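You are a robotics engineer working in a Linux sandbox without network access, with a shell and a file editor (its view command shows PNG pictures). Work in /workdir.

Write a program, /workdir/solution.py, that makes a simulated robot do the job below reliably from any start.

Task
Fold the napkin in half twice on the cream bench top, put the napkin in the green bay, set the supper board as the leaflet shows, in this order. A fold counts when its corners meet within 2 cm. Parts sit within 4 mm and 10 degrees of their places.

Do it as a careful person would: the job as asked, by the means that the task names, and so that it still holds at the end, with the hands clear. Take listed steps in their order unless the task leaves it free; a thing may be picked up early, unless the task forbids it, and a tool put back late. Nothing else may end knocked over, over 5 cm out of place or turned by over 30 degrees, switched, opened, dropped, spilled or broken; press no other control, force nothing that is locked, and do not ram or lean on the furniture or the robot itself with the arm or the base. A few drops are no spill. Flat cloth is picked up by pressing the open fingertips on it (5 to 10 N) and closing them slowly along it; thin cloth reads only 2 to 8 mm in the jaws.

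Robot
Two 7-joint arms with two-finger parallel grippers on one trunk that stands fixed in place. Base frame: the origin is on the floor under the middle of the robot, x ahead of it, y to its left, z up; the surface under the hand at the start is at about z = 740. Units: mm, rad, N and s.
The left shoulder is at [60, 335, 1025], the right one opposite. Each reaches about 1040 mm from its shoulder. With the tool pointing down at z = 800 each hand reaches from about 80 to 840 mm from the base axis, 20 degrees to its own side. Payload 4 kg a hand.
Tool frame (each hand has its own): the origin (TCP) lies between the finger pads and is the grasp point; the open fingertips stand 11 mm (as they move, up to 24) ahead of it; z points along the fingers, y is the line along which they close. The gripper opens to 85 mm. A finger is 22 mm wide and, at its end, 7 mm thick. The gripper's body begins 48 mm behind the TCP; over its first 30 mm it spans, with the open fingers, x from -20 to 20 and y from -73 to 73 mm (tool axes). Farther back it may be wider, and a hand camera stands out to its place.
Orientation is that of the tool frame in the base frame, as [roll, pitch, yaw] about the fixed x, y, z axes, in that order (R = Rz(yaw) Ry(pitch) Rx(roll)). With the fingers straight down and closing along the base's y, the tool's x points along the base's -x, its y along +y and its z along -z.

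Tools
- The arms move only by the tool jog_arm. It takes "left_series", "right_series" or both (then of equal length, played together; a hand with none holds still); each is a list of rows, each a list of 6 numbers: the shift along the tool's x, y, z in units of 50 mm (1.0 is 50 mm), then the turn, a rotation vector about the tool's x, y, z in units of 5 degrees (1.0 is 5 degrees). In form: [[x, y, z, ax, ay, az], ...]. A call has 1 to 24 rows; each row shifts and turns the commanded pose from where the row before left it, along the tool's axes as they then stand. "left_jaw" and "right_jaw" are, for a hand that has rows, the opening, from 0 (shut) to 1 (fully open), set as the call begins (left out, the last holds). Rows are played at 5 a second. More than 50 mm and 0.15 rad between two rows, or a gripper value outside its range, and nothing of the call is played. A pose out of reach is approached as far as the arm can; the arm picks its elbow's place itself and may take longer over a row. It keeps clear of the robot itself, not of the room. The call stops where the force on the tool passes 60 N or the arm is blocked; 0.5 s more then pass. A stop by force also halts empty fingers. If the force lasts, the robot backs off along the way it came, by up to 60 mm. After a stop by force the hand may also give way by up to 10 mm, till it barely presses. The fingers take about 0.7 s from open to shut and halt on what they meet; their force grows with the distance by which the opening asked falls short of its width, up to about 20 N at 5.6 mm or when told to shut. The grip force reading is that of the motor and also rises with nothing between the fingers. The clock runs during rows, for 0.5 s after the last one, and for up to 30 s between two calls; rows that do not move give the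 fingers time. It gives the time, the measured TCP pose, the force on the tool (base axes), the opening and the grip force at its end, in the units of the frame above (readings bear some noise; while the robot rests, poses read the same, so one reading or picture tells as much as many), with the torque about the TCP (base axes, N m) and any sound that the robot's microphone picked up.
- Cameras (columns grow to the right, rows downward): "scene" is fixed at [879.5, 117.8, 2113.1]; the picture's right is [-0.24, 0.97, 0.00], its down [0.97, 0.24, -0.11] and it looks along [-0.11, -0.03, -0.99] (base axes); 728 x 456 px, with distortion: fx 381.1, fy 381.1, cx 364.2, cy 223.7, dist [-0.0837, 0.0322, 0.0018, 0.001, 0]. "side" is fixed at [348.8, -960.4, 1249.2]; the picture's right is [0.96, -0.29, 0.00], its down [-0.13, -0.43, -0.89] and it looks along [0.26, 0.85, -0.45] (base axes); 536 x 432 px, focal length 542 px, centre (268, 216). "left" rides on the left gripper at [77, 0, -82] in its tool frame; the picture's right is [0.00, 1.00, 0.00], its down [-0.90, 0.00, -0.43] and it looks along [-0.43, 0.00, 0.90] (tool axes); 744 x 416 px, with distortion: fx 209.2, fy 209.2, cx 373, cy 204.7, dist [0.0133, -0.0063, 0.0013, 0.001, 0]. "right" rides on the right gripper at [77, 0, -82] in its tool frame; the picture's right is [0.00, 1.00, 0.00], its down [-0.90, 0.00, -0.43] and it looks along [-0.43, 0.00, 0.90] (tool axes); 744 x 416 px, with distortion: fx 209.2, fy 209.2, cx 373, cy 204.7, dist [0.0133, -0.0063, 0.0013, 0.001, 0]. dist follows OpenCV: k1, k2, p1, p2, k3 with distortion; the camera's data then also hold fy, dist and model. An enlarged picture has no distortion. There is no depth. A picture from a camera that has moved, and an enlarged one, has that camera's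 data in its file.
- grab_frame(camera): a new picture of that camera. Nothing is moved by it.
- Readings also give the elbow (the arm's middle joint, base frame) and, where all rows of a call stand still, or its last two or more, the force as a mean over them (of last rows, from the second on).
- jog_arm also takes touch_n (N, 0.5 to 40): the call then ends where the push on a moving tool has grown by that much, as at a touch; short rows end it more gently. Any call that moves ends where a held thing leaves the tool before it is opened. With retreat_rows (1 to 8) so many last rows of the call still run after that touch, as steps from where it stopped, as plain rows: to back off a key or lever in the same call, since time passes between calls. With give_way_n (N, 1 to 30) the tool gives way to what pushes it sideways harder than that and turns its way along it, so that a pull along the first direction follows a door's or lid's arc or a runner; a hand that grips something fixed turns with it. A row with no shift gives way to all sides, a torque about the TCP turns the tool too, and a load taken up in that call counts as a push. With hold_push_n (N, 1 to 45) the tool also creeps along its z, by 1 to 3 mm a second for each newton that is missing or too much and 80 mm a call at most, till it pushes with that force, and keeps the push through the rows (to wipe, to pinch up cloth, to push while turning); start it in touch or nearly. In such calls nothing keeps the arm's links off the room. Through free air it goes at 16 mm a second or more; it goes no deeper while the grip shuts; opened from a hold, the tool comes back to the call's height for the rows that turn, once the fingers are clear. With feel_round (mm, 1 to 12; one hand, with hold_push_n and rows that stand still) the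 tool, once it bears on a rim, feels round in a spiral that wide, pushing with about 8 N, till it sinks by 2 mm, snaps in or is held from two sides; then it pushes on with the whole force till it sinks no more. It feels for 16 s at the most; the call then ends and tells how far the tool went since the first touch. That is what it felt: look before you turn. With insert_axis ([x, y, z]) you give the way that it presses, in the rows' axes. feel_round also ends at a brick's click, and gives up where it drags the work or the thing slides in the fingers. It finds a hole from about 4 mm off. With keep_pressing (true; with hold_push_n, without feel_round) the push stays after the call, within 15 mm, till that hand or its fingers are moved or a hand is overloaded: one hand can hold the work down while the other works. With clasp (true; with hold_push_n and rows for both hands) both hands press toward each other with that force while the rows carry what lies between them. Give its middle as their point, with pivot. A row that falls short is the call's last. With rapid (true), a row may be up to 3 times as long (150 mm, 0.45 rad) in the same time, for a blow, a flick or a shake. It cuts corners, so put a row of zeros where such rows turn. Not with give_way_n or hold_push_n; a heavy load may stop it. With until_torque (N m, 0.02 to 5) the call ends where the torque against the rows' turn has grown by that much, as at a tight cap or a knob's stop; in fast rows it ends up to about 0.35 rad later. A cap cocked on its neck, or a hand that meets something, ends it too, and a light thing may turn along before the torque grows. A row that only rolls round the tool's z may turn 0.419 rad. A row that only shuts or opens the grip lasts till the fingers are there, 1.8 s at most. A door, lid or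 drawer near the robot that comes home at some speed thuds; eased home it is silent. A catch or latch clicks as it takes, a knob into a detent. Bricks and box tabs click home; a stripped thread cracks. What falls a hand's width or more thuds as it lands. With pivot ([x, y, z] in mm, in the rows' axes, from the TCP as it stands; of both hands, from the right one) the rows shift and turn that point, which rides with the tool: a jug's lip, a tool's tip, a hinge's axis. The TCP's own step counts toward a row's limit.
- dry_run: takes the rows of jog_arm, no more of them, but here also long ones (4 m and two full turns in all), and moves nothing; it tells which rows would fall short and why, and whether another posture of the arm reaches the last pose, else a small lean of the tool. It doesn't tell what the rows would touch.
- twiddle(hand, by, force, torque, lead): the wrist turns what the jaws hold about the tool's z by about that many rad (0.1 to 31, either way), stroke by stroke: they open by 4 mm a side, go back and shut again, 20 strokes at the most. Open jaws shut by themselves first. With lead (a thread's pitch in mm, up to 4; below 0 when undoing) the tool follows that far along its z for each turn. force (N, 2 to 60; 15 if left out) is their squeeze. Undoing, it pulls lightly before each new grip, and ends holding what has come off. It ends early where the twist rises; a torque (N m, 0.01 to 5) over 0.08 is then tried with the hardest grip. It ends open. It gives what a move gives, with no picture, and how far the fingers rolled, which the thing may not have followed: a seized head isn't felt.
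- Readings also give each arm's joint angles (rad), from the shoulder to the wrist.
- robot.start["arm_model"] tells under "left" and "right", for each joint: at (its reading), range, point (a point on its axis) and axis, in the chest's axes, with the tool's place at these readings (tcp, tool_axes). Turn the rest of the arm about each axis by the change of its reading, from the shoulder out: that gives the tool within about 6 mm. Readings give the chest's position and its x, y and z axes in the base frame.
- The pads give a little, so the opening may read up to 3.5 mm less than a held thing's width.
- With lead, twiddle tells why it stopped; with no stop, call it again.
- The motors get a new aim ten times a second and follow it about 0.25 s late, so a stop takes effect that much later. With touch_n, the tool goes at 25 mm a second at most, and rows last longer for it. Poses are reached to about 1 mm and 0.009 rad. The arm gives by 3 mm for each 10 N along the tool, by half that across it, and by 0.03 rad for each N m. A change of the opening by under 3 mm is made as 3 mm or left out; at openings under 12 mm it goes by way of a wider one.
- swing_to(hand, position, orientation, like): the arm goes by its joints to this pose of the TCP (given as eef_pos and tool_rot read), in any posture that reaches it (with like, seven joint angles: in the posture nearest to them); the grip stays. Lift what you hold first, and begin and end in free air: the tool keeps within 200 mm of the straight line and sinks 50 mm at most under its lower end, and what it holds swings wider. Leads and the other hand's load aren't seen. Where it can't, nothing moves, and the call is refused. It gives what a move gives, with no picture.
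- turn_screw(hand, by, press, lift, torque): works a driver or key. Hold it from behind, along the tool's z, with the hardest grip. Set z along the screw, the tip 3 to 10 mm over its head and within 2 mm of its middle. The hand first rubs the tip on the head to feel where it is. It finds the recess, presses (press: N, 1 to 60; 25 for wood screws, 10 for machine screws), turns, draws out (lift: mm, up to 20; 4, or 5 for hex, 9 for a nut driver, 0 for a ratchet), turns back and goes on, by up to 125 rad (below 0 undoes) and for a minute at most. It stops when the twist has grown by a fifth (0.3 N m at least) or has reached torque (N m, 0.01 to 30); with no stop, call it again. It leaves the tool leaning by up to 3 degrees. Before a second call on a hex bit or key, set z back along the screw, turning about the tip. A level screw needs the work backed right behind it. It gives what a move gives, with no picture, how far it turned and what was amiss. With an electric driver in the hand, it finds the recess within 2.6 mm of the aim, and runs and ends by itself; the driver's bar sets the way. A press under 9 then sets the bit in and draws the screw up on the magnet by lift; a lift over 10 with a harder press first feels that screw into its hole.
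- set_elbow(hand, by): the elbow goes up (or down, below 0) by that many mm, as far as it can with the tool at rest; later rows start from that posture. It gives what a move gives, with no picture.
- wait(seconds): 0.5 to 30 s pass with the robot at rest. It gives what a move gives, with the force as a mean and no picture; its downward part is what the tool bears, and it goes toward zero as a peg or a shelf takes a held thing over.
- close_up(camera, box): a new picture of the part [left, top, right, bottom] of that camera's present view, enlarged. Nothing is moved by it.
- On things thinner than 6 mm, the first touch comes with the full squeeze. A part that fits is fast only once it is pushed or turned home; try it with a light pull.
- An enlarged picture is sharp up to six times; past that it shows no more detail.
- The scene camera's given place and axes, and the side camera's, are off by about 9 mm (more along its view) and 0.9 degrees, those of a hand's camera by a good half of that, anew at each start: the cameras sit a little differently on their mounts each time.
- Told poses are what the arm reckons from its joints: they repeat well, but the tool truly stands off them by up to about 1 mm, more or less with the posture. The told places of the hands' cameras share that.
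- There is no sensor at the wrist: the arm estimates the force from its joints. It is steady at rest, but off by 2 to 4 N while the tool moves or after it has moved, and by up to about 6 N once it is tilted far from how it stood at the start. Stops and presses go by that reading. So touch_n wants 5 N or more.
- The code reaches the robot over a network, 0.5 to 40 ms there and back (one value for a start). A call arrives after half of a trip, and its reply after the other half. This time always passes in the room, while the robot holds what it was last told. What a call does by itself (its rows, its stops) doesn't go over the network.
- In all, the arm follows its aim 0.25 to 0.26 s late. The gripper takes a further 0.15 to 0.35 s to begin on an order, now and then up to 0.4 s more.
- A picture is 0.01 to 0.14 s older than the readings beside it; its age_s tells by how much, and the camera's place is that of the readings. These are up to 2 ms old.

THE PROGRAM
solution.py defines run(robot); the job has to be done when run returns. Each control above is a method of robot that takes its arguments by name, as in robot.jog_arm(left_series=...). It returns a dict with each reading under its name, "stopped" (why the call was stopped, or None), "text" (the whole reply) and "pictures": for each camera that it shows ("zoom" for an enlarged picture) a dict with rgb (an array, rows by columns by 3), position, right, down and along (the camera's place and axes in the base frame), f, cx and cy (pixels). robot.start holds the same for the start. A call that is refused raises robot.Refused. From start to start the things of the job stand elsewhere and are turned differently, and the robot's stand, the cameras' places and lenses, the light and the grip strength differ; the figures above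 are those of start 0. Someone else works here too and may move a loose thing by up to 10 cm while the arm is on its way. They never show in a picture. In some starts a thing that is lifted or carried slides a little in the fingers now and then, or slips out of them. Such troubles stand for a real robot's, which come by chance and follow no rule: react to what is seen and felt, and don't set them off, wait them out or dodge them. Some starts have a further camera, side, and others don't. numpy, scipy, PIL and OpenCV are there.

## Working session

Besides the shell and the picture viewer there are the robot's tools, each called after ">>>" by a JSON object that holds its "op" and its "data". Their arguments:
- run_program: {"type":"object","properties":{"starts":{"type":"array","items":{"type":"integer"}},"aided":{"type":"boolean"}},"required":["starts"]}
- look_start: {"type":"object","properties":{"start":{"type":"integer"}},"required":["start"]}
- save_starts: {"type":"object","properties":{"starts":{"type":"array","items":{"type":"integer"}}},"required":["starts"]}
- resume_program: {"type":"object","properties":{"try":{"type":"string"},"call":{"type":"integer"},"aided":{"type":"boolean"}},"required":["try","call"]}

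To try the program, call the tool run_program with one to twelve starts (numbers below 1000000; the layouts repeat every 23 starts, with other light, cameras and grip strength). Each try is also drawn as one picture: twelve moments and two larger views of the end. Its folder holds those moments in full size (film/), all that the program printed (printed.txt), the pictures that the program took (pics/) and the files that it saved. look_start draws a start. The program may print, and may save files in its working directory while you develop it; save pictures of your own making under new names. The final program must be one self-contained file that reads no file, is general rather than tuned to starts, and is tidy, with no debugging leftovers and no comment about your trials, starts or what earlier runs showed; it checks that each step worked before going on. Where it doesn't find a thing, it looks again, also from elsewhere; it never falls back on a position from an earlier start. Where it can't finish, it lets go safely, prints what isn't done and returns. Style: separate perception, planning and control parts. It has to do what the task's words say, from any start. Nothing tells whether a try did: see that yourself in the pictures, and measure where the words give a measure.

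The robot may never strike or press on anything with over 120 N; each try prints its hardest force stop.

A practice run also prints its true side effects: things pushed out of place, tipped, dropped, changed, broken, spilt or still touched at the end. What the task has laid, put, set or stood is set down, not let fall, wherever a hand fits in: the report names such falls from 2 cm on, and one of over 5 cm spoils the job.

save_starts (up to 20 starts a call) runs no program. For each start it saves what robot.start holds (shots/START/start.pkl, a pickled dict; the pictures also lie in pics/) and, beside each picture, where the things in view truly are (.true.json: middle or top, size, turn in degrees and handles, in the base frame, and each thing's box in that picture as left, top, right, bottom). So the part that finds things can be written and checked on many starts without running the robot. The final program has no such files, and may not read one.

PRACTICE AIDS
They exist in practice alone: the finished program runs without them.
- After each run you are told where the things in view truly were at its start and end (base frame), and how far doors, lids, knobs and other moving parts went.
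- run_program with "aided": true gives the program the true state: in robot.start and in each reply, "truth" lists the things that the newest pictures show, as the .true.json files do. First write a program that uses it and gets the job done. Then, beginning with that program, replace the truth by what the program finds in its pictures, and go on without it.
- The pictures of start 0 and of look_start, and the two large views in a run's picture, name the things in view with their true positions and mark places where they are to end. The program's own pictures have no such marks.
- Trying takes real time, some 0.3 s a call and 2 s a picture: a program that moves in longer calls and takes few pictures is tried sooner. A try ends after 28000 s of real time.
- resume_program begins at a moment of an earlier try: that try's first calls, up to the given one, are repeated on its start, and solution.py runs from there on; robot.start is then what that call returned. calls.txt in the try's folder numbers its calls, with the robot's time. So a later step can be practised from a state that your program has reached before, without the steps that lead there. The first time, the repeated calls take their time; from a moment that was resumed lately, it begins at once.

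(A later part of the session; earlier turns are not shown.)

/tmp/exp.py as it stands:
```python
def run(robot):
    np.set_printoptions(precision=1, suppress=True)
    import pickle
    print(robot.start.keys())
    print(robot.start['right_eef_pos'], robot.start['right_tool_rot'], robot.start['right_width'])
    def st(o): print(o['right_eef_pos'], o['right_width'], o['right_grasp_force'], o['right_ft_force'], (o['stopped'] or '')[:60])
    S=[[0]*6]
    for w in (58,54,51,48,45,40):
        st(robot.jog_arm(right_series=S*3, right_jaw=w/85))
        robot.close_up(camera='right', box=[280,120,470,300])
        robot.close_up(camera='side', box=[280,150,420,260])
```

```bash
cd /workdir && sed -n 1,50p runs/091_start1/log.txt | cut -c1-250; grep -n "dry_run" -r e*.py ex.py exp.py clothlib.py facelib.py | head -5
```

```text
CAL[(209.2, 505.0)] = {'scene': ([0.0, 0.0, 0.0, 0.0, 0.0, 0.0], [-0.027, -0.006]), 'right': ([-0.1485, 1.0423, 4.8879, -0.3514, 0.9059, 2.8479], [-0.03, -0.012]), 'left': ([1.9966, 4.3649, -8.2446, 1.8171, -1.318, 1.1045], [0.019, 0.038]), 'side': (
front (array([  0.4, 240.6,   0. ]), -0.36) [0.4 0.  0. ]
  station 157.0 -10.0 [1.1, 0.9, 0.9, 1.6, 2.8, 4.8, 5.6, 6.9, 8.5, 11.6, 14.1]
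o00 t63 n40 0.34  box 188 199 | -103,316,1 -64,236,10 -130,148,2 -242,376,1 
  hems None
  pull [[122, 92], [224, 212], [378, 246], [536, 169]]
   press 1.5 [(array([ 0.7,  0.3, -0.6]), [1.0, -3.0, 9.4], 0)]
  pinch [('left', 0.0, 31.6)]
   press 1.8 [(array([ 0.6,  0.9, -2.8]), [1.2, -2.7, 8.9], 0)]
  pinch [('left', 2.1, 39.2)]
o01 t101 n62 0.59  box 241 292 | -43,344,1 -138,325,1 21,595,2 223,396,35 
  hems ([[365.0, 347.0], [212.0, 81.0]], (0.0, 0.0))
  slide {'left': [[258, 89], [149, -44]]}
   press 3.4 [(array([0.5, 0.4, 1.5]), [0.3, -2.5, 8.7], 0)]
o02 t116 n71 0.69  box 269 303 | -125,230,1 -246,192,1 -133,485,2 138,347,6 
  hems ([[214.0, 234.0], [108.0, -55.0]], (0.0, 0.0))
  slide {'left': [[151, -39], [62, -151]]}
   press 2.7 [(array([-0.5,  0.1,  1.5]), [1.6, -5.2, 8.6], 0)]
o03 t132 n80 0.70  box 272 302 | -206,123,1 -331,78,1 -240,378,2 42,264,6 
  hems ([[110.0, 125.0], [24.0, -170.0]], (0.0, 0.0))
  slide {'left': [[148, 86], [27, 120]], 'right': [[78, -158], [27, -140]]}
   press 1.4500000000000002 [(array([0.3, 1. , 2.5]), [-1.5, 0.3, 6.1], 26), (array([0.2, 0.8, 1.5]), [2.1, -0.6, 7.6], 0)]
o04 t165 n94 0.80 CUT box 272 303 | -199,127,1 -369,86,-20 -367,399,-13 -58,382,5 
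  hem [[-25.0, 144.0], [-28.0, -164.0]] [1. 0.] [[152,-124,1],[-16,-168,-20],[-21,145,-13],[289,134,5]]
   over right [0.76, 0.93, -0.73, 1.48, 0.98, 0.01, 0.69]
   over left [-2.48, 0.55, 0.1, 2.3, -0.94, 1.3, -1.96]
   not taken [array([-24.3, -14.4,   4.5]), array([ -3.1, -36.7,  -0. ])]
  station 157.0 -10.0 [1.1, 0.9, 0.9, 1.6, 2.8, 4.8, 5.6, 6.9, 8.5, 11.6, 14.1]
o05 t199 n104 0.79 CUT box 265 303 | -199,127,1 -369,86,-20 -367,399,-13 -58,382,5 
  hem [[-25.0, 143.0], [-28.0, -165.0]] [2. 0.] [[152,-124,1],[-16,-168,-20],[-21,145,-13],[289,134,5]]
   over right [0.74, 0.94, -0.75, 1.47, 1.01, 0.03, 0.67]
   over left [-2.48, 0.55, 0.1, 2.31, -0.94, 1.3, -1.96]
   not taken [array([-25.1, -13.2,   2.9]), array([ -2.7, -35.1,  -0.3])]
  station 157.0 -10.0 [1.1, 0.9, 0.9, 1.6, 2.8, 4.8, 5.6, 6.9, 8.5, 11.6, 14.1]
o06 t236 n114 0.79 CUT box 264 303 | -199,127,1 -369,86,-20 -367,399,-13 -58,382,5 
  hem [[-25.0, 144.0], [-28.0, -164.0]] [2. 0.] [[152,-124,1],[-16,-168,-20],[-21,145,-13],[289,134,5]]
   over right [0.76, 0.93, -0.72, 1.47, 1.03, 0.02, 0.63]
   over left [-2.46, 0.55, 0.12, 2.3, -0.95, 1.31, -1.96]
   not taken [array([-25.1, -14. ,   3.2]), array([ -3.5, -35.8,   0.3])]
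  station 157.0 -10.0 [1.1, 0.9, 0.9, 1.6, 2.8, 4.8, 5.6, 6.9, 8.5, 11.6, 14.1]
o07 t274 n124 0.80 CUT box 267 303 | -199,127,1 -369,86,-20 -367,399,-13 -58,382,5 
  hem [[-25.0, 143.0], [-28.0, -164.0]] [2. 0.] [[152,-124,1],[-16,-168,-20],[-21,145,-13],[289,134,5]]
   over right [0.75, 0.93, -0.73, 1.48, 1.13, 0.01, 0.55]
   over left [-2.48, 0.55, 0.1, 2.31, -0.94, 1.3, -1.96]
   shut [(1.6, array([-0.1,  0.7,  0.8]), [-0.2, -1.6, 6.0]), (1.2, array([0. , 0.6, 0. ]), [1.4, 1.6, 1.6])] s00  z 1 3 6 5  [[152,-124,1],[-23,-164,3],[-25,144,6],[289,134,5]]
TAKEN 135
   at (-30, 325, 1.2) [(2, 1.6), (1, 1.2)]
   hang s01  z 14 329 338 25  [[-43,-155,14],[-42,-165,329],[-42,144,338],[-27,153,25]]
   at (100, 75, 0.7) [(1, 1.6), (1, 1.2)]
   lower [[7.0, 160.0], [-9.0, -148.0]] [5. 0.] s02  z 0 78 85 3  [[-17,-147,0],[85,-164,78],[81,142,85],[3,160,3]]
e88.py:22:            r = robot.dry_run(left_series=[np.r_[a.into(E['left'][2].p) / 50, 0, 0, 0].tolist(), np.r_[a.into(b.p) / 50, 0, 0, 0].tolist()]); DBG({k: v for k, v in r.items() if k != 'truth'})
exp.py:20:        r = robot.dry_run(**{h + '_series': rows(h, way(h, p)) for h, p in zip(hands, P)})
exp.py:20:        r = robot.dry_run(**{h + '_series': rows(h, way(h, p)) for h, p in zip(hands, P)})
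```

```bash
cd /workdir && sed -n 1,200p runs/091_start19/log.txt | cut -c1-210 | sed -n 3,75p
```

```text
  station 157.0 36.0 [0.3, 0.1, 0.0, 0.1, 0.1, 0.2, 0.3, 1.4, 1.9]
o00 t70 n49 0.31  box 172 193 | -149,252,0 -130,178,3 -199,120,0 -266,354,2 10:77
  hems None
  pull [[100, 49], [265, 153], [454, 106], [553, -62]]
   press 0.0 [(array([ 1.5,  0.4, -0.3]), [0.1, 0.8, 7.6], 0)]
  pinch [('right', 0.0, 16.6)]
   press -0.3 [(array([ 0.3,  0.5, -2.5]), [0.0, 1.6, 7.0], 0)]
  pinch [('right', 8.4, 26.9)]
o01 t111 n71 0.58  box 244 291 | -45,283,0 -131,310,0 137,465,0 215,182,22 
  hems ([[495.0, 185.0], [227.0, 40.0]], (0.0, 0.0))
  slide {'right': [[270, 24], [138, -79]]}
   press -0.8 [(array([1.6, 0.2, 1.7]), [1.0, 0.2, 4.9], 6)]
o02 t126 n80 0.65  box 264 302 | -150,205,0 -261,192,0 -64,436,0 146,213,0 
  hems ([[293.0, 159.0], [95.0, -76.0]], (0.0, 0.0))
  slide {'left': [[141, -76], [72, -120]]}
   press -0.4 [(array([ 1.4, -0.7,  2.7]), [0.1, 3.6, 5.5], 20)]
o03 t152 n92 0.69  box 272 304 | -202,162,0 -326,143,0 -150,404,0 84,206,0 
  hems ([[207.0, 129.0], [29.0, -124.0]], (0.0, 0.0))
  slide {'left': [[232, 81], [88, 149]], 'right': [[83, -131], [43, -112]]}
   press -0.44999999999999996 [(array([ 2.1, -2.7,  1.7]), [-1.6, 3.5, 5.0], 42), (array([0.4, 0.2, 1.7]), [0.8, 0.2, 7.1], 0)]
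o04 t183 n105 0.82  box 295 302 | -202,163,0 -367,142,-1 -308,449,0 -2,375,0 
  hems ([[50.0, 178.0], [-13.0, -121.0]], (0.0, 0.0))
  slide {'left': [[92, 142], [28, 167]], 'right': [[36, -107], [28, -95]]}
   press -0.75 [(array([ 1.4, -0.7,  2.8]), [0.4, 2.4, 5.1], 16), (array([ 0.1, -0.4,  1.8]), [0.1, 0.8, 5.8], 0)]
o05 t211 n117 0.83  box 289 302 | -198,185,0 -372,151,-25 -376,462,0 -62,443,0 
  hem [[-19.0, 192.0], [-36.0, -112.0]] [2. 0.] [[153,-85,1],[-20,-115,-26],[-18,196,-1],[295,170,1]]
  slide {'left': [[28, 165], [28, 167]], 'right': [[90, -95], [105, -95]]}
   press -0.15000000000000002 [(array([ 0.6, -0.9,  2.2]), [-1.5, 1.7, 5.7], 6), (array([ 0.6, -0.6,  1.5]), [-2.6, 0.2, 8.1], 0)]
   twisted left [0.68, 0.35, 1.89, 1.73, -0.43, 1.35, 0.51] [-0.99, 0.02, -0.23, 1.69, -0.0, 1.24, 0.0]
o06 t250 n132 0.83 CUT box 289 302 | -198,185,0 -371,149,-22 -376,462,-1 -62,443,0 
  hem [[-19.0, 192.0], [-32.0, -114.0]] [3. 0.] [[153,-85,1],[-20,-117,-23],[-18,196,-2],[295,170,1]]
  slide {'left': [[28, 165], [28, 167]], 'right': [[94, -94], [105, -95]]}
   press -1.4 [(array([ 2.3, -0.6,  2.4]), [-0.9, 1.9, 5.5], 6), (array([0.8, 0.2, 1.7]), [-0.3, 1.4, 5.5], 0)]
o07 t279 n146 0.84 CUT box 290 302 | -197,185,0 -371,149,-21 -375,463,-1 -62,443,0 
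  hem [[-19.0, 192.0], [-31.0, -115.0]] [2. 0.] [[155,-85,1],[-20,-117,-22],[-17,197,-2],[295,170,1]]
  slide {'left': [[28, 165], [28, 168]], 'right': [[95, -95], [105, -95]]}
   press -0.3 [(array([ 1.4, -0.8,  2. ]), [0.3, 1.6, 6.9], 6), (array([ 0.8, -0.2,  1.8]), [0.2, 1.0, 5.5], 0)]
o08 t311 n160 0.84  box 291 302 | -197,185,0 -371,149,-21 -375,463,0 -61,444,0 
  hem [[-18.0, 192.0], [-31.0, -115.0]] [3. 1.] [[155,-85,1],[-20,-117,-22],[-17,197,-1],[296,171,1]]
o09 t313 n163 0.83  box 292 302 | -197,185,0 -371,149,-21 -375,463,0 -61,444,0 
  hems ([[293.0, 167.0], [-17.0, 193.0]], (0.0, 0.0))
  slide {'right': [[260, 135], [299, 109]]}
   press -0.4 [(array([ 1.6, -0.4,  1.9]), [-0.6, 2.4, 5.2], 20)]
o10 t329 n172 0.86  box 302 304 | -198,185,0 -376,167,-19 -331,478,0 -22,415,0 
  hems ([[331.0, 141.0], [29.0, 207.0]], (0.0, 0.0))
  slide {'right': [[295, 113], [293, 157]]}
   press 0.4 [(array([ 1.2, -0.2,  1.3]), [-0.1, 1.9, 5.6], 26)]
o11 t345 n181 0.87  box 303 303 | -173,204,0 -357,167,0 -340,479,0 -27,461,0 
  hems ([[19.0, 208.0], [-4.0, -95.0]], (0.0, 0.0))
  slide {'left': [[66, 179], [28, 166]], 'right': [[47, -75], [28, -94]]}
   press -0.7 [(array([ 2.2, -0.9,  2.4]), [0.1, 2.4, 6.4], 13), (array([ 0.7, -0.1,  1.6]), [0.4, 1.1, 6.5], 0)]
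o12 t371 n193 0.88 CUT box 297 305 | -178,199,0 -371,146,-8 -380,461,-4 -65,464,0 
  hem [[-23.0, 191.0], [-22.0, -118.0]] [2. 0.] [[175,-71,1],[-20,-120,-9],[-22,194,-5],[292,191,1]]
   over left [-0.2, 0.85, -0.65, 1.72, 1.1, -0.29, 1.17]
   over right [1.35, 0.67, 0.55, 2.04, 1.08, 0.87, -0.94]
   shut [(1.5, array([ 0.2, -0.4,  0.8]), [0.8, 2.9, 1.8]), (1.5, array([ 0.7, -0.3,  0.2]), [2.3, 0.5, 0.1])] s00  z 1 5 5 1  [[175,-71,1],[-21,-119,5],[-22,193,5],[292,191,1]]
TAKEN 204
   at (-30, 325, 1.2) [(2, 1.5), (1, 1.5)]
   hang s01  z 26 340 339 24  [[-50,-118,26],[-41,-119,340],[-39,195,339],[-24,192,24]]
   at (100, 75, 0.7) [(1, 1.5), (1, 1.5)]
   lower [[19.0, 194.0], [15.0, -113.0]] [3. 1.] s02  z 1 85 85 1  [[11,-116,1],[84,-119,85],[85,194,85],[14,197,1]]
   at (6, 18, 0.7) [(1, 1.5), (0, 1.5)]
   down [[11,-116,1],[25,-114,28],[28,198,28],[14,197,1]]
   at (-50, 130, 0.7) [(1, 15.6), (2, 15.6)]
   twisted right [1.77, 0.04, 2.65, 1.74, -0.05, 1.24, 0.13] [-0.9, -0.01, -0.12, 1.72, -0.01, 1.24, 0.03]
o13 t441 n225 0.47  box 150 307 | -340,151,0 -338,152,2 -337,467,1 -344,464,0 10:3 32:8
FOLD1 225 [2. 0. 2.] [[11,-116,1],[14,-115,3],[21,199,2],[14,197,1]]
  station 75.25 14.0 [1.0, 0.7, 0.5, 0.4, 0.4, 0.4, 0.4, 0.5, 0.5, 0.5, 0.5, 0.6, 0.6, 0.7, 0.7, 1.6, 2.3, 4.0]
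  slide {'right': [[92, 39], [133, 14]]}
   press -1.1 [(array([ 1.2,  0.7, -3.2]), [0.5, 1.6, 2.9], 0)]
TURNED 232
o14 t460 n235 0.47  box 150 303 | -61,208,0 -62,210,2 -375,216,-8 -371,209,-11 10:3 32:9
  hem [[-16.0, 95.0], [-25.0, -54.0]] [5. 2.] [[291,-65,1],[291,-62,3],[-23,-51,-9],[-18,-58,-12]]
```

```bash
cd /workdir && ls runs/091_start1 | head -20; sed -n 96,102p runs/091_start1/calls.txt | cut -c1-700; grep -n "fall short" -A3 runs/08*_start*/log.txt | head -8 | cut -c1-900
```

```text
calls.txt
film
film.png
log.txt
o00.png
o01.png
o02.png
o03.png
o04.png
o05.png
o06.png
o07.png
o08.png
o09.png
o10.png
o11.png
o12.png
pics
printed.txt
s00.png
96 177.4 s swing_to
97 180.5 s jog_arm
98 181.2 s jog_arm
99 187.1 s jog_arm
100 189.6 s jog_arm
101 194.9 s jog_arm
102 198.6 s jog_arm
runs/088_start0/log.txt:6:{'stopped': None, 'text': 'left hand would fall short: row 2 (row 2: joint 4 at its end (1 is at the shoulder); short by 343.0 mm and 0.0 rad; no clear posture reaches the last pose from here)', 'left hand would fall short': 'row 2 (row 2: joint 4 at its end (1 is at the shoulder); short by 343.0 mm and 0.0 rad; no clear posture reaches the last pose from here)', 'pictures': {}}
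runs/088_start0/log.txt-7-   entry 2 [(1, [-2.13, 2.02, -1.1, 2.13, 2.53, 0.14, 1.21]), (1, [1.59, 1.45, 0.39, 1.23, 1.48, 0.9, -1.13])]
runs/088_start0/log.txt-8-   hang 4 [(2, [-0.96, 0.2, -0.2, 1.58, 2.83, -1.19, -0.7]), (1, [0.98, 0.85, -0.56, 0.6, 0.73, 1.44, 0.34])]
runs/088_start0/log.txt-9-   lay1 2 [(1, [-1.01, 0.79, -0.65, 1.67, 2.56, -0.2, -0.33]), (0, [0.87, 1.15, -0.28, 0.69, 1.05, 0.83, 0.21])]
--
runs/088_start1/log.txt:6:{'stopped': None, 'text': "left hand would fall short: row 2 (row 2: the arm would meet the robot's body; short by 735.0 mm and 0.0 rad; no clear posture reaches the last pose from here; it does with the tool turned by [-0.087, -0.087, -0.227] rad about the base axes)", 'left hand would fall short': "row 2 (row 2: the arm would meet the robot's body; short by 735.0 mm and 0.0 rad; no clear posture reaches the last pose from here; it does with the tool turned by [-0.087, -0.087, -0.227] rad about the base axes)", 'pictures': {}}
runs/088_start1/log.txt-7-   entry 2 [(1, [-2.69, 1.36, -0.01, 2.06, -0.99, 1.17, -1.42]), (0, [0.94, 1.31, -0.3, 1.53, 0.66, -0.78, 1.21])]
runs/088_start1/log.txt-8-   hang 5 [(1, [-0.88, 0.52, 1.93, 1.84, -0.64, 1.94, -2.58]), (2, [0.63, 0.98, -1.25, 1.07, 0.49, 0.84, 1.06])]
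```

```bash
cd /workdir && sed -n 90,106p runs/091_start1/calls.txt | tr '\n' ';'; echo; sed -n 122,137p runs/091_start1/calls.txt | tr '\n' ';'; echo; cat runs/091_start1/printed.txt | head; ls runs/091_start1/pics | sed -n 1,400p | tail -60 | tr '\n' ' '
```

```text
90 161.0 s jog_arm;91 162.4 s jog_arm;92 164.5 s jog_arm;93 165.2 s jog_arm;94 165.2 s close_up;95 171.4 s swing_to;96 177.4 s swing_to;97 180.5 s jog_arm;98 181.2 s jog_arm;99 187.1 s jog_arm;100 189.6 s jog_arm;101 194.9 s jog_arm;102 198.6 s jog_arm;103 199.3 s jog_arm;104 199.3 s close_up;105 206.8 s swing_to;106 215.1 s swing_to;
122 273.5 s jog_arm;123 274.2 s jog_arm;124 274.2 s close_up;125 283.0 s swing_to;126 290.6 s swing_to;127 294.2 s jog_arm;128 298.3 s jog_arm;129 299.2 s jog_arm;130 300.6 s jog_arm;131 302.0 s jog_arm;132 302.9 s jog_arm;133 304.2 s jog_arm;134 305.1 s jog_arm;135 305.1 s close_up;136 311.4 s jog_arm;137 312.2 s jog_arm;
the bay is out of reach
036_zoom.json 036_zoom.png 039_zoom.json 039_zoom.png 042_zoom.json 042_zoom.png 045_zoom.json 045_zoom.png 049_zoom.json 049_zoom.png 077_zoom.json 077_zoom.png 088_zoom.json 088_zoom.png 099_zoom.json 099_zoom.png 117_zoom.json 117_zoom.png 130_zoom.json 130_zoom.png 142_zoom.json 142_zoom.png 155_zoom.json 155_zoom.png 167_zoom.json 167_zoom.png 171_zoom.json 171_zoom.png 175_zoom.json 175_zoom.png 176_zoom.json 176_zoom.png 177_zoom.json 177_zoom.png 194_zoom.json 194_zoom.png 205_zoom.json 205_zoom.png 215_zoom.json 215_zoom.png 227_zoom.json 227_zoom.png 230_zoom.json 230_zoom.png 235_zoom.json 235_zoom.png 236_zoom.json 236_zoom.png 237_zoom.json 237_zoom.png 250_zoom.json 250_zoom.png 259_zoom.json 259_zoom.png 270_zoom.json 270_zoom.png 274_zoom.json 274_zoom.png 279_zoom.json 279_zoom.png 
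```

```bash
cd /workdir && grep -n "FOLD1" -B14 runs/091_start5/log.txt | cut -c1-200 | tail -16; sed -n '/FOLD1/,$p' runs/091_start5/log.txt | cut -c1-230 | grep -v "press\|twisted\|station"
```

```text
23-  hem [[-19.0, 179.0], [-20.0, -130.0]] [1. 1.] [[241,77,1],[287,-121,1],[-10,-131,-15],[-18,183,-3]]
24-   over left [-0.31, 1.31, -1.41, 1.65, 2.12, 0.5, 0.58]
25-   over right [1.2, 0.59, 0.48, 2.23, 1.35, 0.83, -1.15]
26-   shut [(1.6, array([-0.3, -0.4,  0.3]), [1.4, -1.7, 2.1]), (1.6, array([0.4, 0.4, 0.5]), [1.8, -3.9, 3.4])] s00  z 1 1 6 5  [[241,77,1],[287,-121,1],[-21,-130,6],[-17,183,5]]
27-TAKEN 101
28-   at (-30, 325, 1.2) [(3, 1.6), (2, 1.6)]
29-   hang s01  z 23 25 340 335  [[-45,174,23],[-23,-122,25],[-41,-133,340],[-38,182,335]]
30-   at (100, 75, 0.7) [(1, 1.6), (1, 1.6)]
31-   lower [[-1.0, 169.0], [19.0, -133.0]] [3. 2.] s02  z -2 1 85 82  [[-5,169,-2],[14,-135,1],[83,-131,85],[87,185,82]]
32-   at (6, 18, 0.7) [(1, 1.6), (1, 1.6)]
33-   down [[-8,170,-7],[14,-135,1],[28,-133,28],[9,176,25]]
34-   at (-50, 130, 0.7) [(1, 15.6), (1, 15.6)]
35-   twisted right [1.8, 0.03, 2.66, 1.73, -0.04, 1.24, 0.11] [-0.69, -0.01, 0.08, 1.72, -0.0, 1.24, 0.03]
36-o05 t244 n122 0.47  box 150 307 | -360,417,-7 -337,112,1 -334,111,1 -351,424,3 21:3 30:16
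37:FOLD1 122 [10.  2.  2.] [[-8,169,-7],[14,-135,1],[17,-137,1],[2,176,3]]
FOLD1 122 [10.  2.  2.] [[-8,169,-7],[14,-135,1],[17,-137,1],[2,176,3]]
  slide {'right': [[81, 23], [133, 105]]}
TURNED 129
o06 t264 n132 0.47  box 150 304 | -369,273,-7 -70,260,1 -68,263,1 -375,285,-3 21:3 30:14
  hem [[-13.0, 181.0], [-19.0, 32.0]] [10. 10.] [[-18,25,-7],[282,11,1],[283,14,1],[-24,38,-3]]
  slide {'right': [[52, 104], [47, 105]]}
o07 t277 n141 0.47  box 149 304 | -369,274,-12 -70,262,1 -68,264,1 -377,287,-7 21:3 30:15
  hem [[-16.0, 181.0], [-23.0, 33.0]] [10. 10.] [[-18,27,-12],[282,13,1],[283,16,1],[-25,39,-7]]
   over left [-0.25, 1.08, -1.02, 1.58, 2.31, 0.03, 0.15]
   over right [0.04, 0.87, -0.78, 2.31, 2.51, 1.44, -1.39]
   shut [(2.0, array([ 0.5, -0.1,  0.9]), [-0.2, -2.2, 3.7]), (2.0, array([ 0.3, -0.3,  2.3]), [1.0, -2.5, 3.3])] s03  z 6 1 1 7 21:2 30:16 [[-22,25,6],[280,21,1],[280,23,1],[-27,40,7]]
TAKEN 152
   at (-30, 325, 1.2) [(1, 2.0), (3, 2.0)]
   hang s04  z 332 19 22 335 21:15 30:15 [[-43,26,332],[-42,58,19],[-30,67,22],[-45,41,335]]
   at (100, 75, 0.7) [(2, 2.0), (1, 2.0)]
   lower [[44.0, 198.0], [43.0, 51.0]] [3. 1.] s05  z 81 2 1 84 21:6 30:15 [[82,25,81],[40,44,2],[46,44,1],[80,39,84]]
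   at (6, 18, 0.7) [(1, 2.0), (1, 2.0)]
   down [[51,44,25],[40,44,2],[46,44,1],[48,58,29]]
   at (-50, 130, 0.7) [(1, 16.0), (1, 16.0)]
o08 t375 n177 0.24  box 151 152 | -314,294,2 -312,291,2 -305,292,1 -317,308,6 10:4 20:9 21:7 30:15 31:19 32:21
FOLD2 177 [12.  2.] [[37,46,2],[39,43,2],[46,44,1],[34,61,6]]
  delivery right 0.24 crowd 0.03 0.1 0.25 152.0 -45 [0.8, 0.8, 0.8, 0.8, 0.8, 0.9, 0.9, 0.9]
  slide {'right': [[119, 122], [74, 152]]}
o09 t391 n186 0.23  box 151 151 | -386,389,-9 -386,383,-9 -380,380,-7 -380,405,2 10:6 20:11 21:8 30:21 31:25 32:27
  diamond 186 1 -1 3 [[-34,142,-9],[-34,136,-9],[-28,133,-7],[-28,158,2]]
   over right [0.9, 0.94, 0.16, 1.26, 1.08, 1.15, -0.55]
   shut [(2.9, array([1.1, 0.2, 2.3]), [0.1, -5.4, 4.6])] s06  z 12 11 8 10 10:5 20:12 21:8 30:18 31:22 32:25 [[-35,142,12],[-34,137,11],[-28,134,8],[-27,159,10]]
   over bay 2.9 2 [-0.12, 0.47, 0.34, 1.63, 0.75, 0.82, -0.08] s07  z 292 292 286 286 10:3 20:10 21:8 30:18 31:21 32:23 [[195,-5,280],[196,-8,280],[199,-11,274],[201,12,274]]
   at (0, 22, 0.9) [(1, 2.9)]
   bedded s08  z 58 58 52 52 10:3 20:10 21:8 30:19 31:22 32:24 [[-23,-5,46],[-23,-8,46],[-20,-12,40],[-18,13,40]]
   at (-45, 130, 0.9) [(1, 20.0)]
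o10 t437 n211 0.24  box 153 155 | -193,1,14 -197,0,13 -197,-7,13 -173,3,18 10:5 20:10 21:7 30:20 31:24 32:26
  in bay 211 [-4. -1.] 2 -11 5 [[-82,-82,-6],[-80,-86,-7],[-73,-86,-7],[-84,-63,-2]]
DONE 211
```

```bash
cd /workdir && python3 lg.py 091 3 13 7 18 2 4 6 8 | cut -c1-330; cat src/4_perception_cloth.py
```

```text
2 pull sl1 sl2 sl2 h[2,1]<-19,-8/-23,-9> W1.5/1.5<-22,6/-25,6> TA@105 L[3,1] 
    F1@126[3,1,2]=2/3 sl1 TU@133 h[1,1]<-26,-16/-25,-14> sl1 h[1,1]<-24,-16/-23,-14> W2.3/1.9<-31,7/-29,7> TA@156 L[2,1] 
    F2@178[1,1]=9 del:r0.27 sl1 dia(1,0,0)<-39,-8/-36,-7/-34,-12/-35,-11> W3.0<-39,12/-37,12/-35,10/-37,11> ob5 BAY [ 4.2 -4.2] 1 -13 3 =7 DO@214
3 pull sl2 sl2 h[0,0]<-18,-10/-19,-7> W1.7/1.7<-21,-3/-20,-8> TA@95 L[1,4] L[13,4] L[7,1] h[3,0]<-10,5/0,1> sl2 h[0,0]<-20,-5/-15,-10> W1.7/1.7<-21,6/-22,9> TA@162 L[2,2] 
    F1@182[2,1,2]=6/3 sl1 TU@189 h[0,3]<-26,-16/-21,-26> sl1 h[0,3]<-25,-15/-19,-25> W2.0/2.0<-32,6/-31,5> TA@212 L[2,2] 
    F2@233[0,1]=7 del:r0.21 sl1 dia(2,-1,-1)<-35,-7/-32,-16/-31,-15/-31,-16> W3.2<-35,12/-37,11/-34,10/-34,10> ob5 BAY [-6.3 0.1] 2 -11 2 =8 DO@268
4 pull MISS sl1 sl2 sl2 h[2,0]<-17,-12/-18,-12> W1.8/1.8<-22,4/-22,4> TA@109 L[3,3] 
    F1@131[2,2,3]=10/6 sl1 TU@138 h[3,4]<-4,-20/-20,-16> W2.1/2.1<-2,-2/-28,5> TA@152 L[3,2] 
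    F2@173[1,2]=25 del:r0.22 sl1 dia(2,1,0)<-24,-5/-34,12/-30,-16/-32,-14> W3.8<-31,9/-34,10/-33,7/-36,9> ob3 BAY [-5.4 0.5] 2 -12 2 =12 DO@208
6 pull sl1 sl2 h[3,0]<-19,-10/-22,-3> W1.6/1.6<-22,6/-22,5> TA@89 L[2,1] 
    F1@112[2,2,3]=5/8 sl1 TU@119 h[1,4]<-20,-3/-20,-3> W1.9/1.9<-22,6/-22,7> TA@133 L[6,2] 
    F2@155[1,2]=11 del:r0.3 sl1 dia(2,0,0)<-36,-5/-30,-3/-27,-12/-35,-11> W2.9<-35,11/-30,10/-29,8/-36,11> ob5 BAY [-4.7 -2.3] 3 -14 5 =13 DO@190
7 pull sl2 !short left [-4.4 -2.8 60.9] [-0.22, 1.32, -0 sl2 h[2,0]<-20,-8/-25,-7> W1.5/1.5<-22,5/-24,9> TA@94 L[3,1] 
    F1@115[2,2,3]=1/7 sl1 TU@122 h[1,1]<-23,-15/-23,-12> W2.0/2.0<-29,10/-28,10> TA@136 L[3,5] 
    F2@159[2,1]=5 del:r0.21 sl1 dia(1,-1,-1)<-37,-11/-36,-9/-32,-13/-34,-11> W3.3<-39,12/-38,12/-34,9/-36,11> ob3 BAY [-4.6 0.1] 1 -14 2 =4 DO@194
8 pull !STOP 48 row 24 (left hand): the held thing l sl1 sl2 h[2,0]<-18,-8/-17,-16> W1.5/1.5<-20,5/-24,5> TA@87 L[2,4] 
    F1@110[4,3,3]=9/7 sl1 TU@117 h[3,5]<-8,-17/-21,-10> W1.9/2.7<-19,5/-26,7> TA@131 L[3,2] 
    F2@153[3,2]=10 del:r0.35 sl1 dia(1,1,0)<-33,-10/-31,-4/-32,-11/-37,-12> W3.0<-35,12/-32,11/-32,10/-38,12> ob5 BAY [-4.7 1.4] 3 -13 5 =14 DO@188
13 pull !STOP 48 row 2 (left hand): the held thing le MISS sl1 sl1 sl1 sl2 sl2 h[0,2]<-8,-22/-19,-13> W1.6/1.6<-26,5/-24,5> TA@129 L[1,3] 
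    F1@149[5,2,2]=7/5 sl1 TU@156 h[0,2]<-19,-14/-18,-12> W1.9/1.9<-25,6/-24,7> TA@170 L[1,3] 
    F2@191[2,1]=9 del:r0.22 sl1 dia(0,-1,0)<-28,-24/-33,-17/-30,-11/-28,-22> W3.2<-37,10/-39,11/-34,11/-35,9> ob6 BAY [-4.8 -2.6] 1 -15 1 =10 DO@226
18 pull MISS sl2 sl2 sl2 h[2,1]<-19,-14/-19,-14> W2.0/1.6<-24,6/-24,9> TA@121 L[3,1] 
    F1@142[3,1,2]=5/5 sl1 TU@149 h[1,3]<-17,-16/-22,-11> W2.0/2.0<-26,8/-27,9> TA@163 L[3,2] 
    F2@182[1,2]=3 del:r0.21 sl1 dia(1,0,0)<-35,-11/-34,-6/-33,-12/-35,-12> W3.2<-37,12/-35,12/-34,10/-37,11> ob3 BAY [-4.6 -2. ] 3 -12 3 =7 DO@217
# ---------------------------------------------------------------- the napkin

def find_front(view, front):
    """Corrects a frame on the bench's front edge by a view from over the bench. None if the edge doesn't show."""
    xs, ys = np.arange(-45, 45.1, 0.5), np.arange(-300, 301, 5.0)
    warmth = view.sample(view.rgb[..., 0] - view.rgb[..., 2], front.out([[(x, y, 0) for x in xs] for y in ys]))
    rise = np.nan_to_num(warmth[:, 8:] - warmth[:, :-8])
    shows = rise.max(1) > 12
    if shows.sum() < 40:
        return None
    xs, ys = xs[rise.argmax(1) + 4][shows], ys[shows]
    fit = least_squares(lambda line: line[0] - line[1] * ys / LEVER - xs, [np.median(xs), 0], loss="cauchy")
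    return front.along(fit.x[0]).turned(fit.x[1] / LEVER) if np.sum(np.abs(fit.fun) < 1.5) > 35 else None


@dataclass
class Tip:
    """A point of the napkin's outline. `lattice` tells how much it looks like a true corner."""
    p: np.ndarray
    outward: float
    angle: float
    lattice: float

    @property
    def plain(self):
        """A corner that lies flat shows its cell."""
        return self.lattice > 0.42

    @property
    def true(self):
        """A pleated corner is sharper than any fold's end."""
        return self.plain or self.angle < 1.3

    @property
    def spot(self):
        """Where it is pinched."""
        return above(self.p - INSET * toward(self.outward))


@dataclass
class Hem:
    """An edge of the napkin: a frame at its middle with x pointing into the cloth, and half its length."""
    frame: Pose
    half: float
    flaws: tuple = (0.0, 0.0)   # how far its left and its right corner are out of true

    @staticmethod
    def between(left, right, flaws=(0.0, 0.0)):
        return Hem(Pose.level((left + right) / 2, bearing(left - right) - np.pi / 2), norm(flat(left - right)) / 2, flaws)

    @property
    def whole(self):
        """Whether it is a whole side of the napkin, and not the end of the once folded strip."""
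        return self.half > SIDE / 3

    @property
    def height(self):
        return 2.0 if self.whole else 4.5

    @property
    def fault(self):
        """The worst of its flaws, counting what it lacks in length."""
        return max(*self.flaws, abs(self.half - (SIDE - 6 if self.whole else STRIP[0]) / 2))

    def corners(self):
        return self.frame.out([(0, side * self.half, 0) for side in SIDES])

    def at(self, frame):
        return replace(self, frame=frame)


class Cloth:
    """The napkin as it shows from above: its outline, and the white lines on it."""
    STEP = 1.5

    def __init__(self, view, frame, half):
        self.frame, self.half = frame, half
        points = grid(frame, half, half, self.STEP)
        red, yellow = view.sample(view.red, points), view.sample(view.yellow, points)
        mask = ((red > 0.5) & (yellow < 0.3) | (red > 0.33) & (yellow < 0.06)).astype(np.uint8)
        mask = cv2.morphologyEx(cv2.morphologyEx(mask, cv2.MORPH_CLOSE, disc(9)), cv2.MORPH_OPEN, disc(3))
        contours = cv2.findContours(mask, cv2.RETR_EXTERNAL, cv2.CHAIN_APPROX_NONE)[0]
        contour = max(contours, key=cv2.contourArea, default=np.zeros((1, 1, 2), np.int32))
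        self.mask = cv2.drawContours(np.zeros_like(mask), [contour], 0, 1, -1)
        self.share = self.mask.sum() * (self.STEP / SIDE) ** 2
        if self.share < 0.05:
            raise Unseen("the napkin does not show")
        unseen = np.pad(np.isnan(red), 1, constant_values=True)
        self.whole = not np.any(unseen & (cv2.dilate(np.pad(self.mask, 1), disc(5)) > 0))
        self.middle = points[self.mask > 0].mean(0)
        self.white = np.nan_to_num(1 - red / np.nanpercentile(red[self.mask > 0], 65))
        self.outline = self.even(points[contour[:, 0, 1], contour[:, 0, 0]])

    @staticmethod
    def even(points, pitch=2.0):
        """A closed line, smoothed and counterclockwise, with its points evenly spaced."""
        points = sum(np.roll(points, shift, 0) for shift in (-1, 0, 1)) / 3
        if np.cross(points - points[0], np.roll(points, -1, 0) - points[0])[:, 2].sum() < 0:
            points = points[::-1]
        points = np.vstack([points, points[:1]])
        along = np.r_[0, np.cumsum(np.linalg.norm(np.diff(points, axis=0), axis=1))]
        return np.column_stack([np.interp(np.arange(0, along[-1], pitch), along, axis) for axis in points.T])

    def sample(self, image, points):
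        """One of its images at a two-dimensional array of points."""
        cells = ((self.frame.into(points)[..., :2] + self.half) / self.STEP - 0.5).astype(np.float32)
        return cv2.remap(image.astype(np.float32), cells[..., 1], cells[..., 0], cv2.INTER_LINEAR)

    def depth(self, point, outward):
        """How far the napkin goes back from a point."""
        return float(np.max((point - self.outline) @ toward(outward)))

    def reach(self, frame):
        """How far the outline goes along a frame's x axis; 0 if it doesn't cross that."""
        local = frame.into(self.outline)
        near = local[np.abs(local[:, 1]) < 9, 0]
        return float(np.median(near[near > near.max() - 15])) if near.size else 0.0

    def white_line(self, frame):
        """The x of the white line that crosses a frame's x axis close by its origin; NaN if none shows."""
        offsets = np.arange(-18, 18.1, 0.5)
        points = frame.out([[(x, y, 0) for x in offsets] for y in range(-18, 19, 2)])
        profile = np.median(self.sample(self.white, points), axis=0)
        weights = np.maximum(profile - 0.6 * profile.max(), 0) * (np.abs(offsets - offsets[profile.argmax()]) < 7)
        return float(weights @ offsets / weights.sum()) if profile.max() - profile.min() > 0.25 else np.nan

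    def ledge(self, frame, line=1):
        """How far the outline lies past the top layer's hem that a frame's x axis points to, by a white line."""
        return 6 - self.white_line(frame.along(self.reach(frame) - HEM - (line - 1) * CELL - 6))

    def within_corner(self, frame, side):
        """Frames within the corner near a frame's origin that point to its two edges: back along x, and to that side."""
        inner = frame.along(32, -32 * side)
        for _ in range(2):
            inner = inner.along(32 - self.reach(inner.turned(np.pi)))
            inner = inner.along(0, side * (self.reach(inner.turned(side * np.pi / 2)) - 32))
        return inner.turned(np.pi), inner.turned(side * np.pi / 2)

    def corner(self, hem, side, front):
        """Where a corner of a hem truly lies, and how far it is out of true.

        Of two layers the mean counts. A hem that droops past the bench's front edge is
        measured by its second white line, and counts as if it stuck straight out.
        """
        back, aside = self.within_corner(hem.frame.along(0, side * hem.half), side)
        outward = back.R[:, 0] + aside.R[:, 0]
        square = back.p + 32 * outward
        near = self.outline[np.argsort(np.linalg.norm(self.outline - square, axis=1))]
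        tip = near[np.argmax(near[:15] @ outward)] + 1.5 * outward
        ledges = np.nan_to_num([self.ledge(back), self.ledge(aside)], nan=CELL / 2)
        insets = np.clip(ledges - 3, 0, 16) / 2
        if front.into(near[:70])[:, 0].min() < -4:
            tip, ledges[0] = square, 0.0
            insets[0] = np.nan_to_num(-11 - self.white_line(back.along(32 + 11 - HEM - CELL)))
        flaw = max(np.abs(ledges).max(), norm(flat(tip - square)))
        return above(tip - insets[0] * back.R[:, 0] - insets[1] * aside.R[:, 0]), float(flaw)

    def hem(self, expected, front):
        """The hem that lies about where one is expected."""
        for _ in range(2):
            points, flaws = zip(*(self.corner(expected, side, front) for side in SIDES))
            expected = Hem.between(*points, flaws)
        return expected

    def gap(self, frame, side, folds):
        """How far apart the napkin's own corners lie, after so many folds, at the corner near a frame's origin.

        Where a fold lies behind a hem, a lower layer that doesn't show lacks what the top one has too much.
        """
        misses = []
        for index, edge in enumerate(self.within_corner(frame, side)):
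            excess = self.reach(edge) + self.reach(edge.turned(np.pi)) - HALF_FOLDED
            misses.append(max(abs(np.nan_to_num(self.ledge(edge), nan=SIDE)), 1.4 * excess * (index < folds)))
        return float(np.hypot(*misses))

    def box(self):
        """The rectangle that fits the outline: its frame, with x along the shorter side, and half sizes."""
        middle, sides, degrees = cv2.minAreaRect(self.outline[:, :2].astype(np.float32))

        def misses(values):
            local = np.abs(Pose.level(values[:2], values[2] / LEVER).into(self.outline)[:, :2])
            return (local - values[3:]).max(1)

        start = [*middle, np.radians(degrees) * LEVER, *np.divide(sides, 2)]
        x, y, turn, *half = least_squares(misses, start, loss="cauchy", f_scale=3.0).x
        frame = Pose.level((x, y), turn / LEVER + np.pi / 2 * (half[0] > half[1]))
        return frame, np.sort(half)

    def askew(self, *sides):
        """By how much its outline differs from a rectangle with these sides, the shorter first."""
        frame, half = self.box()
        misses = (np.abs(frame.into(self.outline)[:, :2]) - half).max(1)
        return float(max(np.abs(2 * half - sides).max(), np.percentile(np.abs(misses), 90)))

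    def line_strength(self, corner, edge, across):
        """How plainly a white line runs along an edge, a cell away from it."""
        along = np.linspace(6, 62, 20)
        offsets = np.array([(near, near + slant) for near in np.arange(31, 45, 1.5) for slant in np.arange(-9, 10, 3)])
        away = offsets[:, :1] + (offsets[:, 1:] - offsets[:, :1]) * along / 62
        points = corner + along[:, None] * edge + away[..., None] * across
        line = self.sample(self.white, points) - self.sample(self.white, points - 9 * across)
        return float(np.percentile(line, 30, axis=1).max())

    def tips(self):
        """The outline's sharp points, the likeliest true corner first."""
        line = self.outline
        ahead, behind = (np.roll(line, -24 * sign, 0) - np.roll(line, -4 * sign, 0) for sign in (1, -1))
        angles = np.arctan2(np.cross(ahead, behind)[:, 2], (ahead * behind).sum(1)) % (2 * np.pi)
        bulge = np.cross(np.roll(line, -9, 0) - line, np.roll(line, 9, 0) - line)[:, 2] / -np.linalg.norm(
            np.roll(line, -9, 0) - np.roll(line, 9, 0), axis=1)
        tips = []
        for index in np.argsort(bulge):
            if bulge[index] > -4.5:
                break
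            if angles[index] < 2.4 and all(norm(line[index] - tip.p) > 35 for tip in tips):
                first, second = unit(ahead[index]), unit(behind[index])
                outward = bearing(first) + angles[index] / 2 + np.pi
                point = line[index] + 3 * toward(outward)
                lattice = min(self.line_strength(point, first, second), self.line_strength(point, second, first))
                tips.append(Tip(point, wrap(outward), angles[index], lattice))
        return sorted(tips, key=lambda tip: -tip.lattice)

    def hems(self):
        """The edges that may be whole hems of the napkin. A corner that doesn't show plainly counts as flawed."""
        found = []
        for left, right in permutations(self.tips(), 2):
            hem = Hem.between(left.p, right.p, tuple(0.0 if tip.plain else 12.0 if tip.true else 30.0 for tip in (left, right)))
            askew = [wrap(tip.outward - hem.frame.yaw - side * 0.75 * np.pi) for tip, side in zip((left, right), SIDES)]
            if (0.8 < 2 * hem.half / SIDE < 1.07 and np.abs(askew).max() < 0.6 and sum(hem.flaws) < 50
                    and hem.frame.into(self.outline)[:, 0].min() > -40):
                found.append(hem)
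        return found
```

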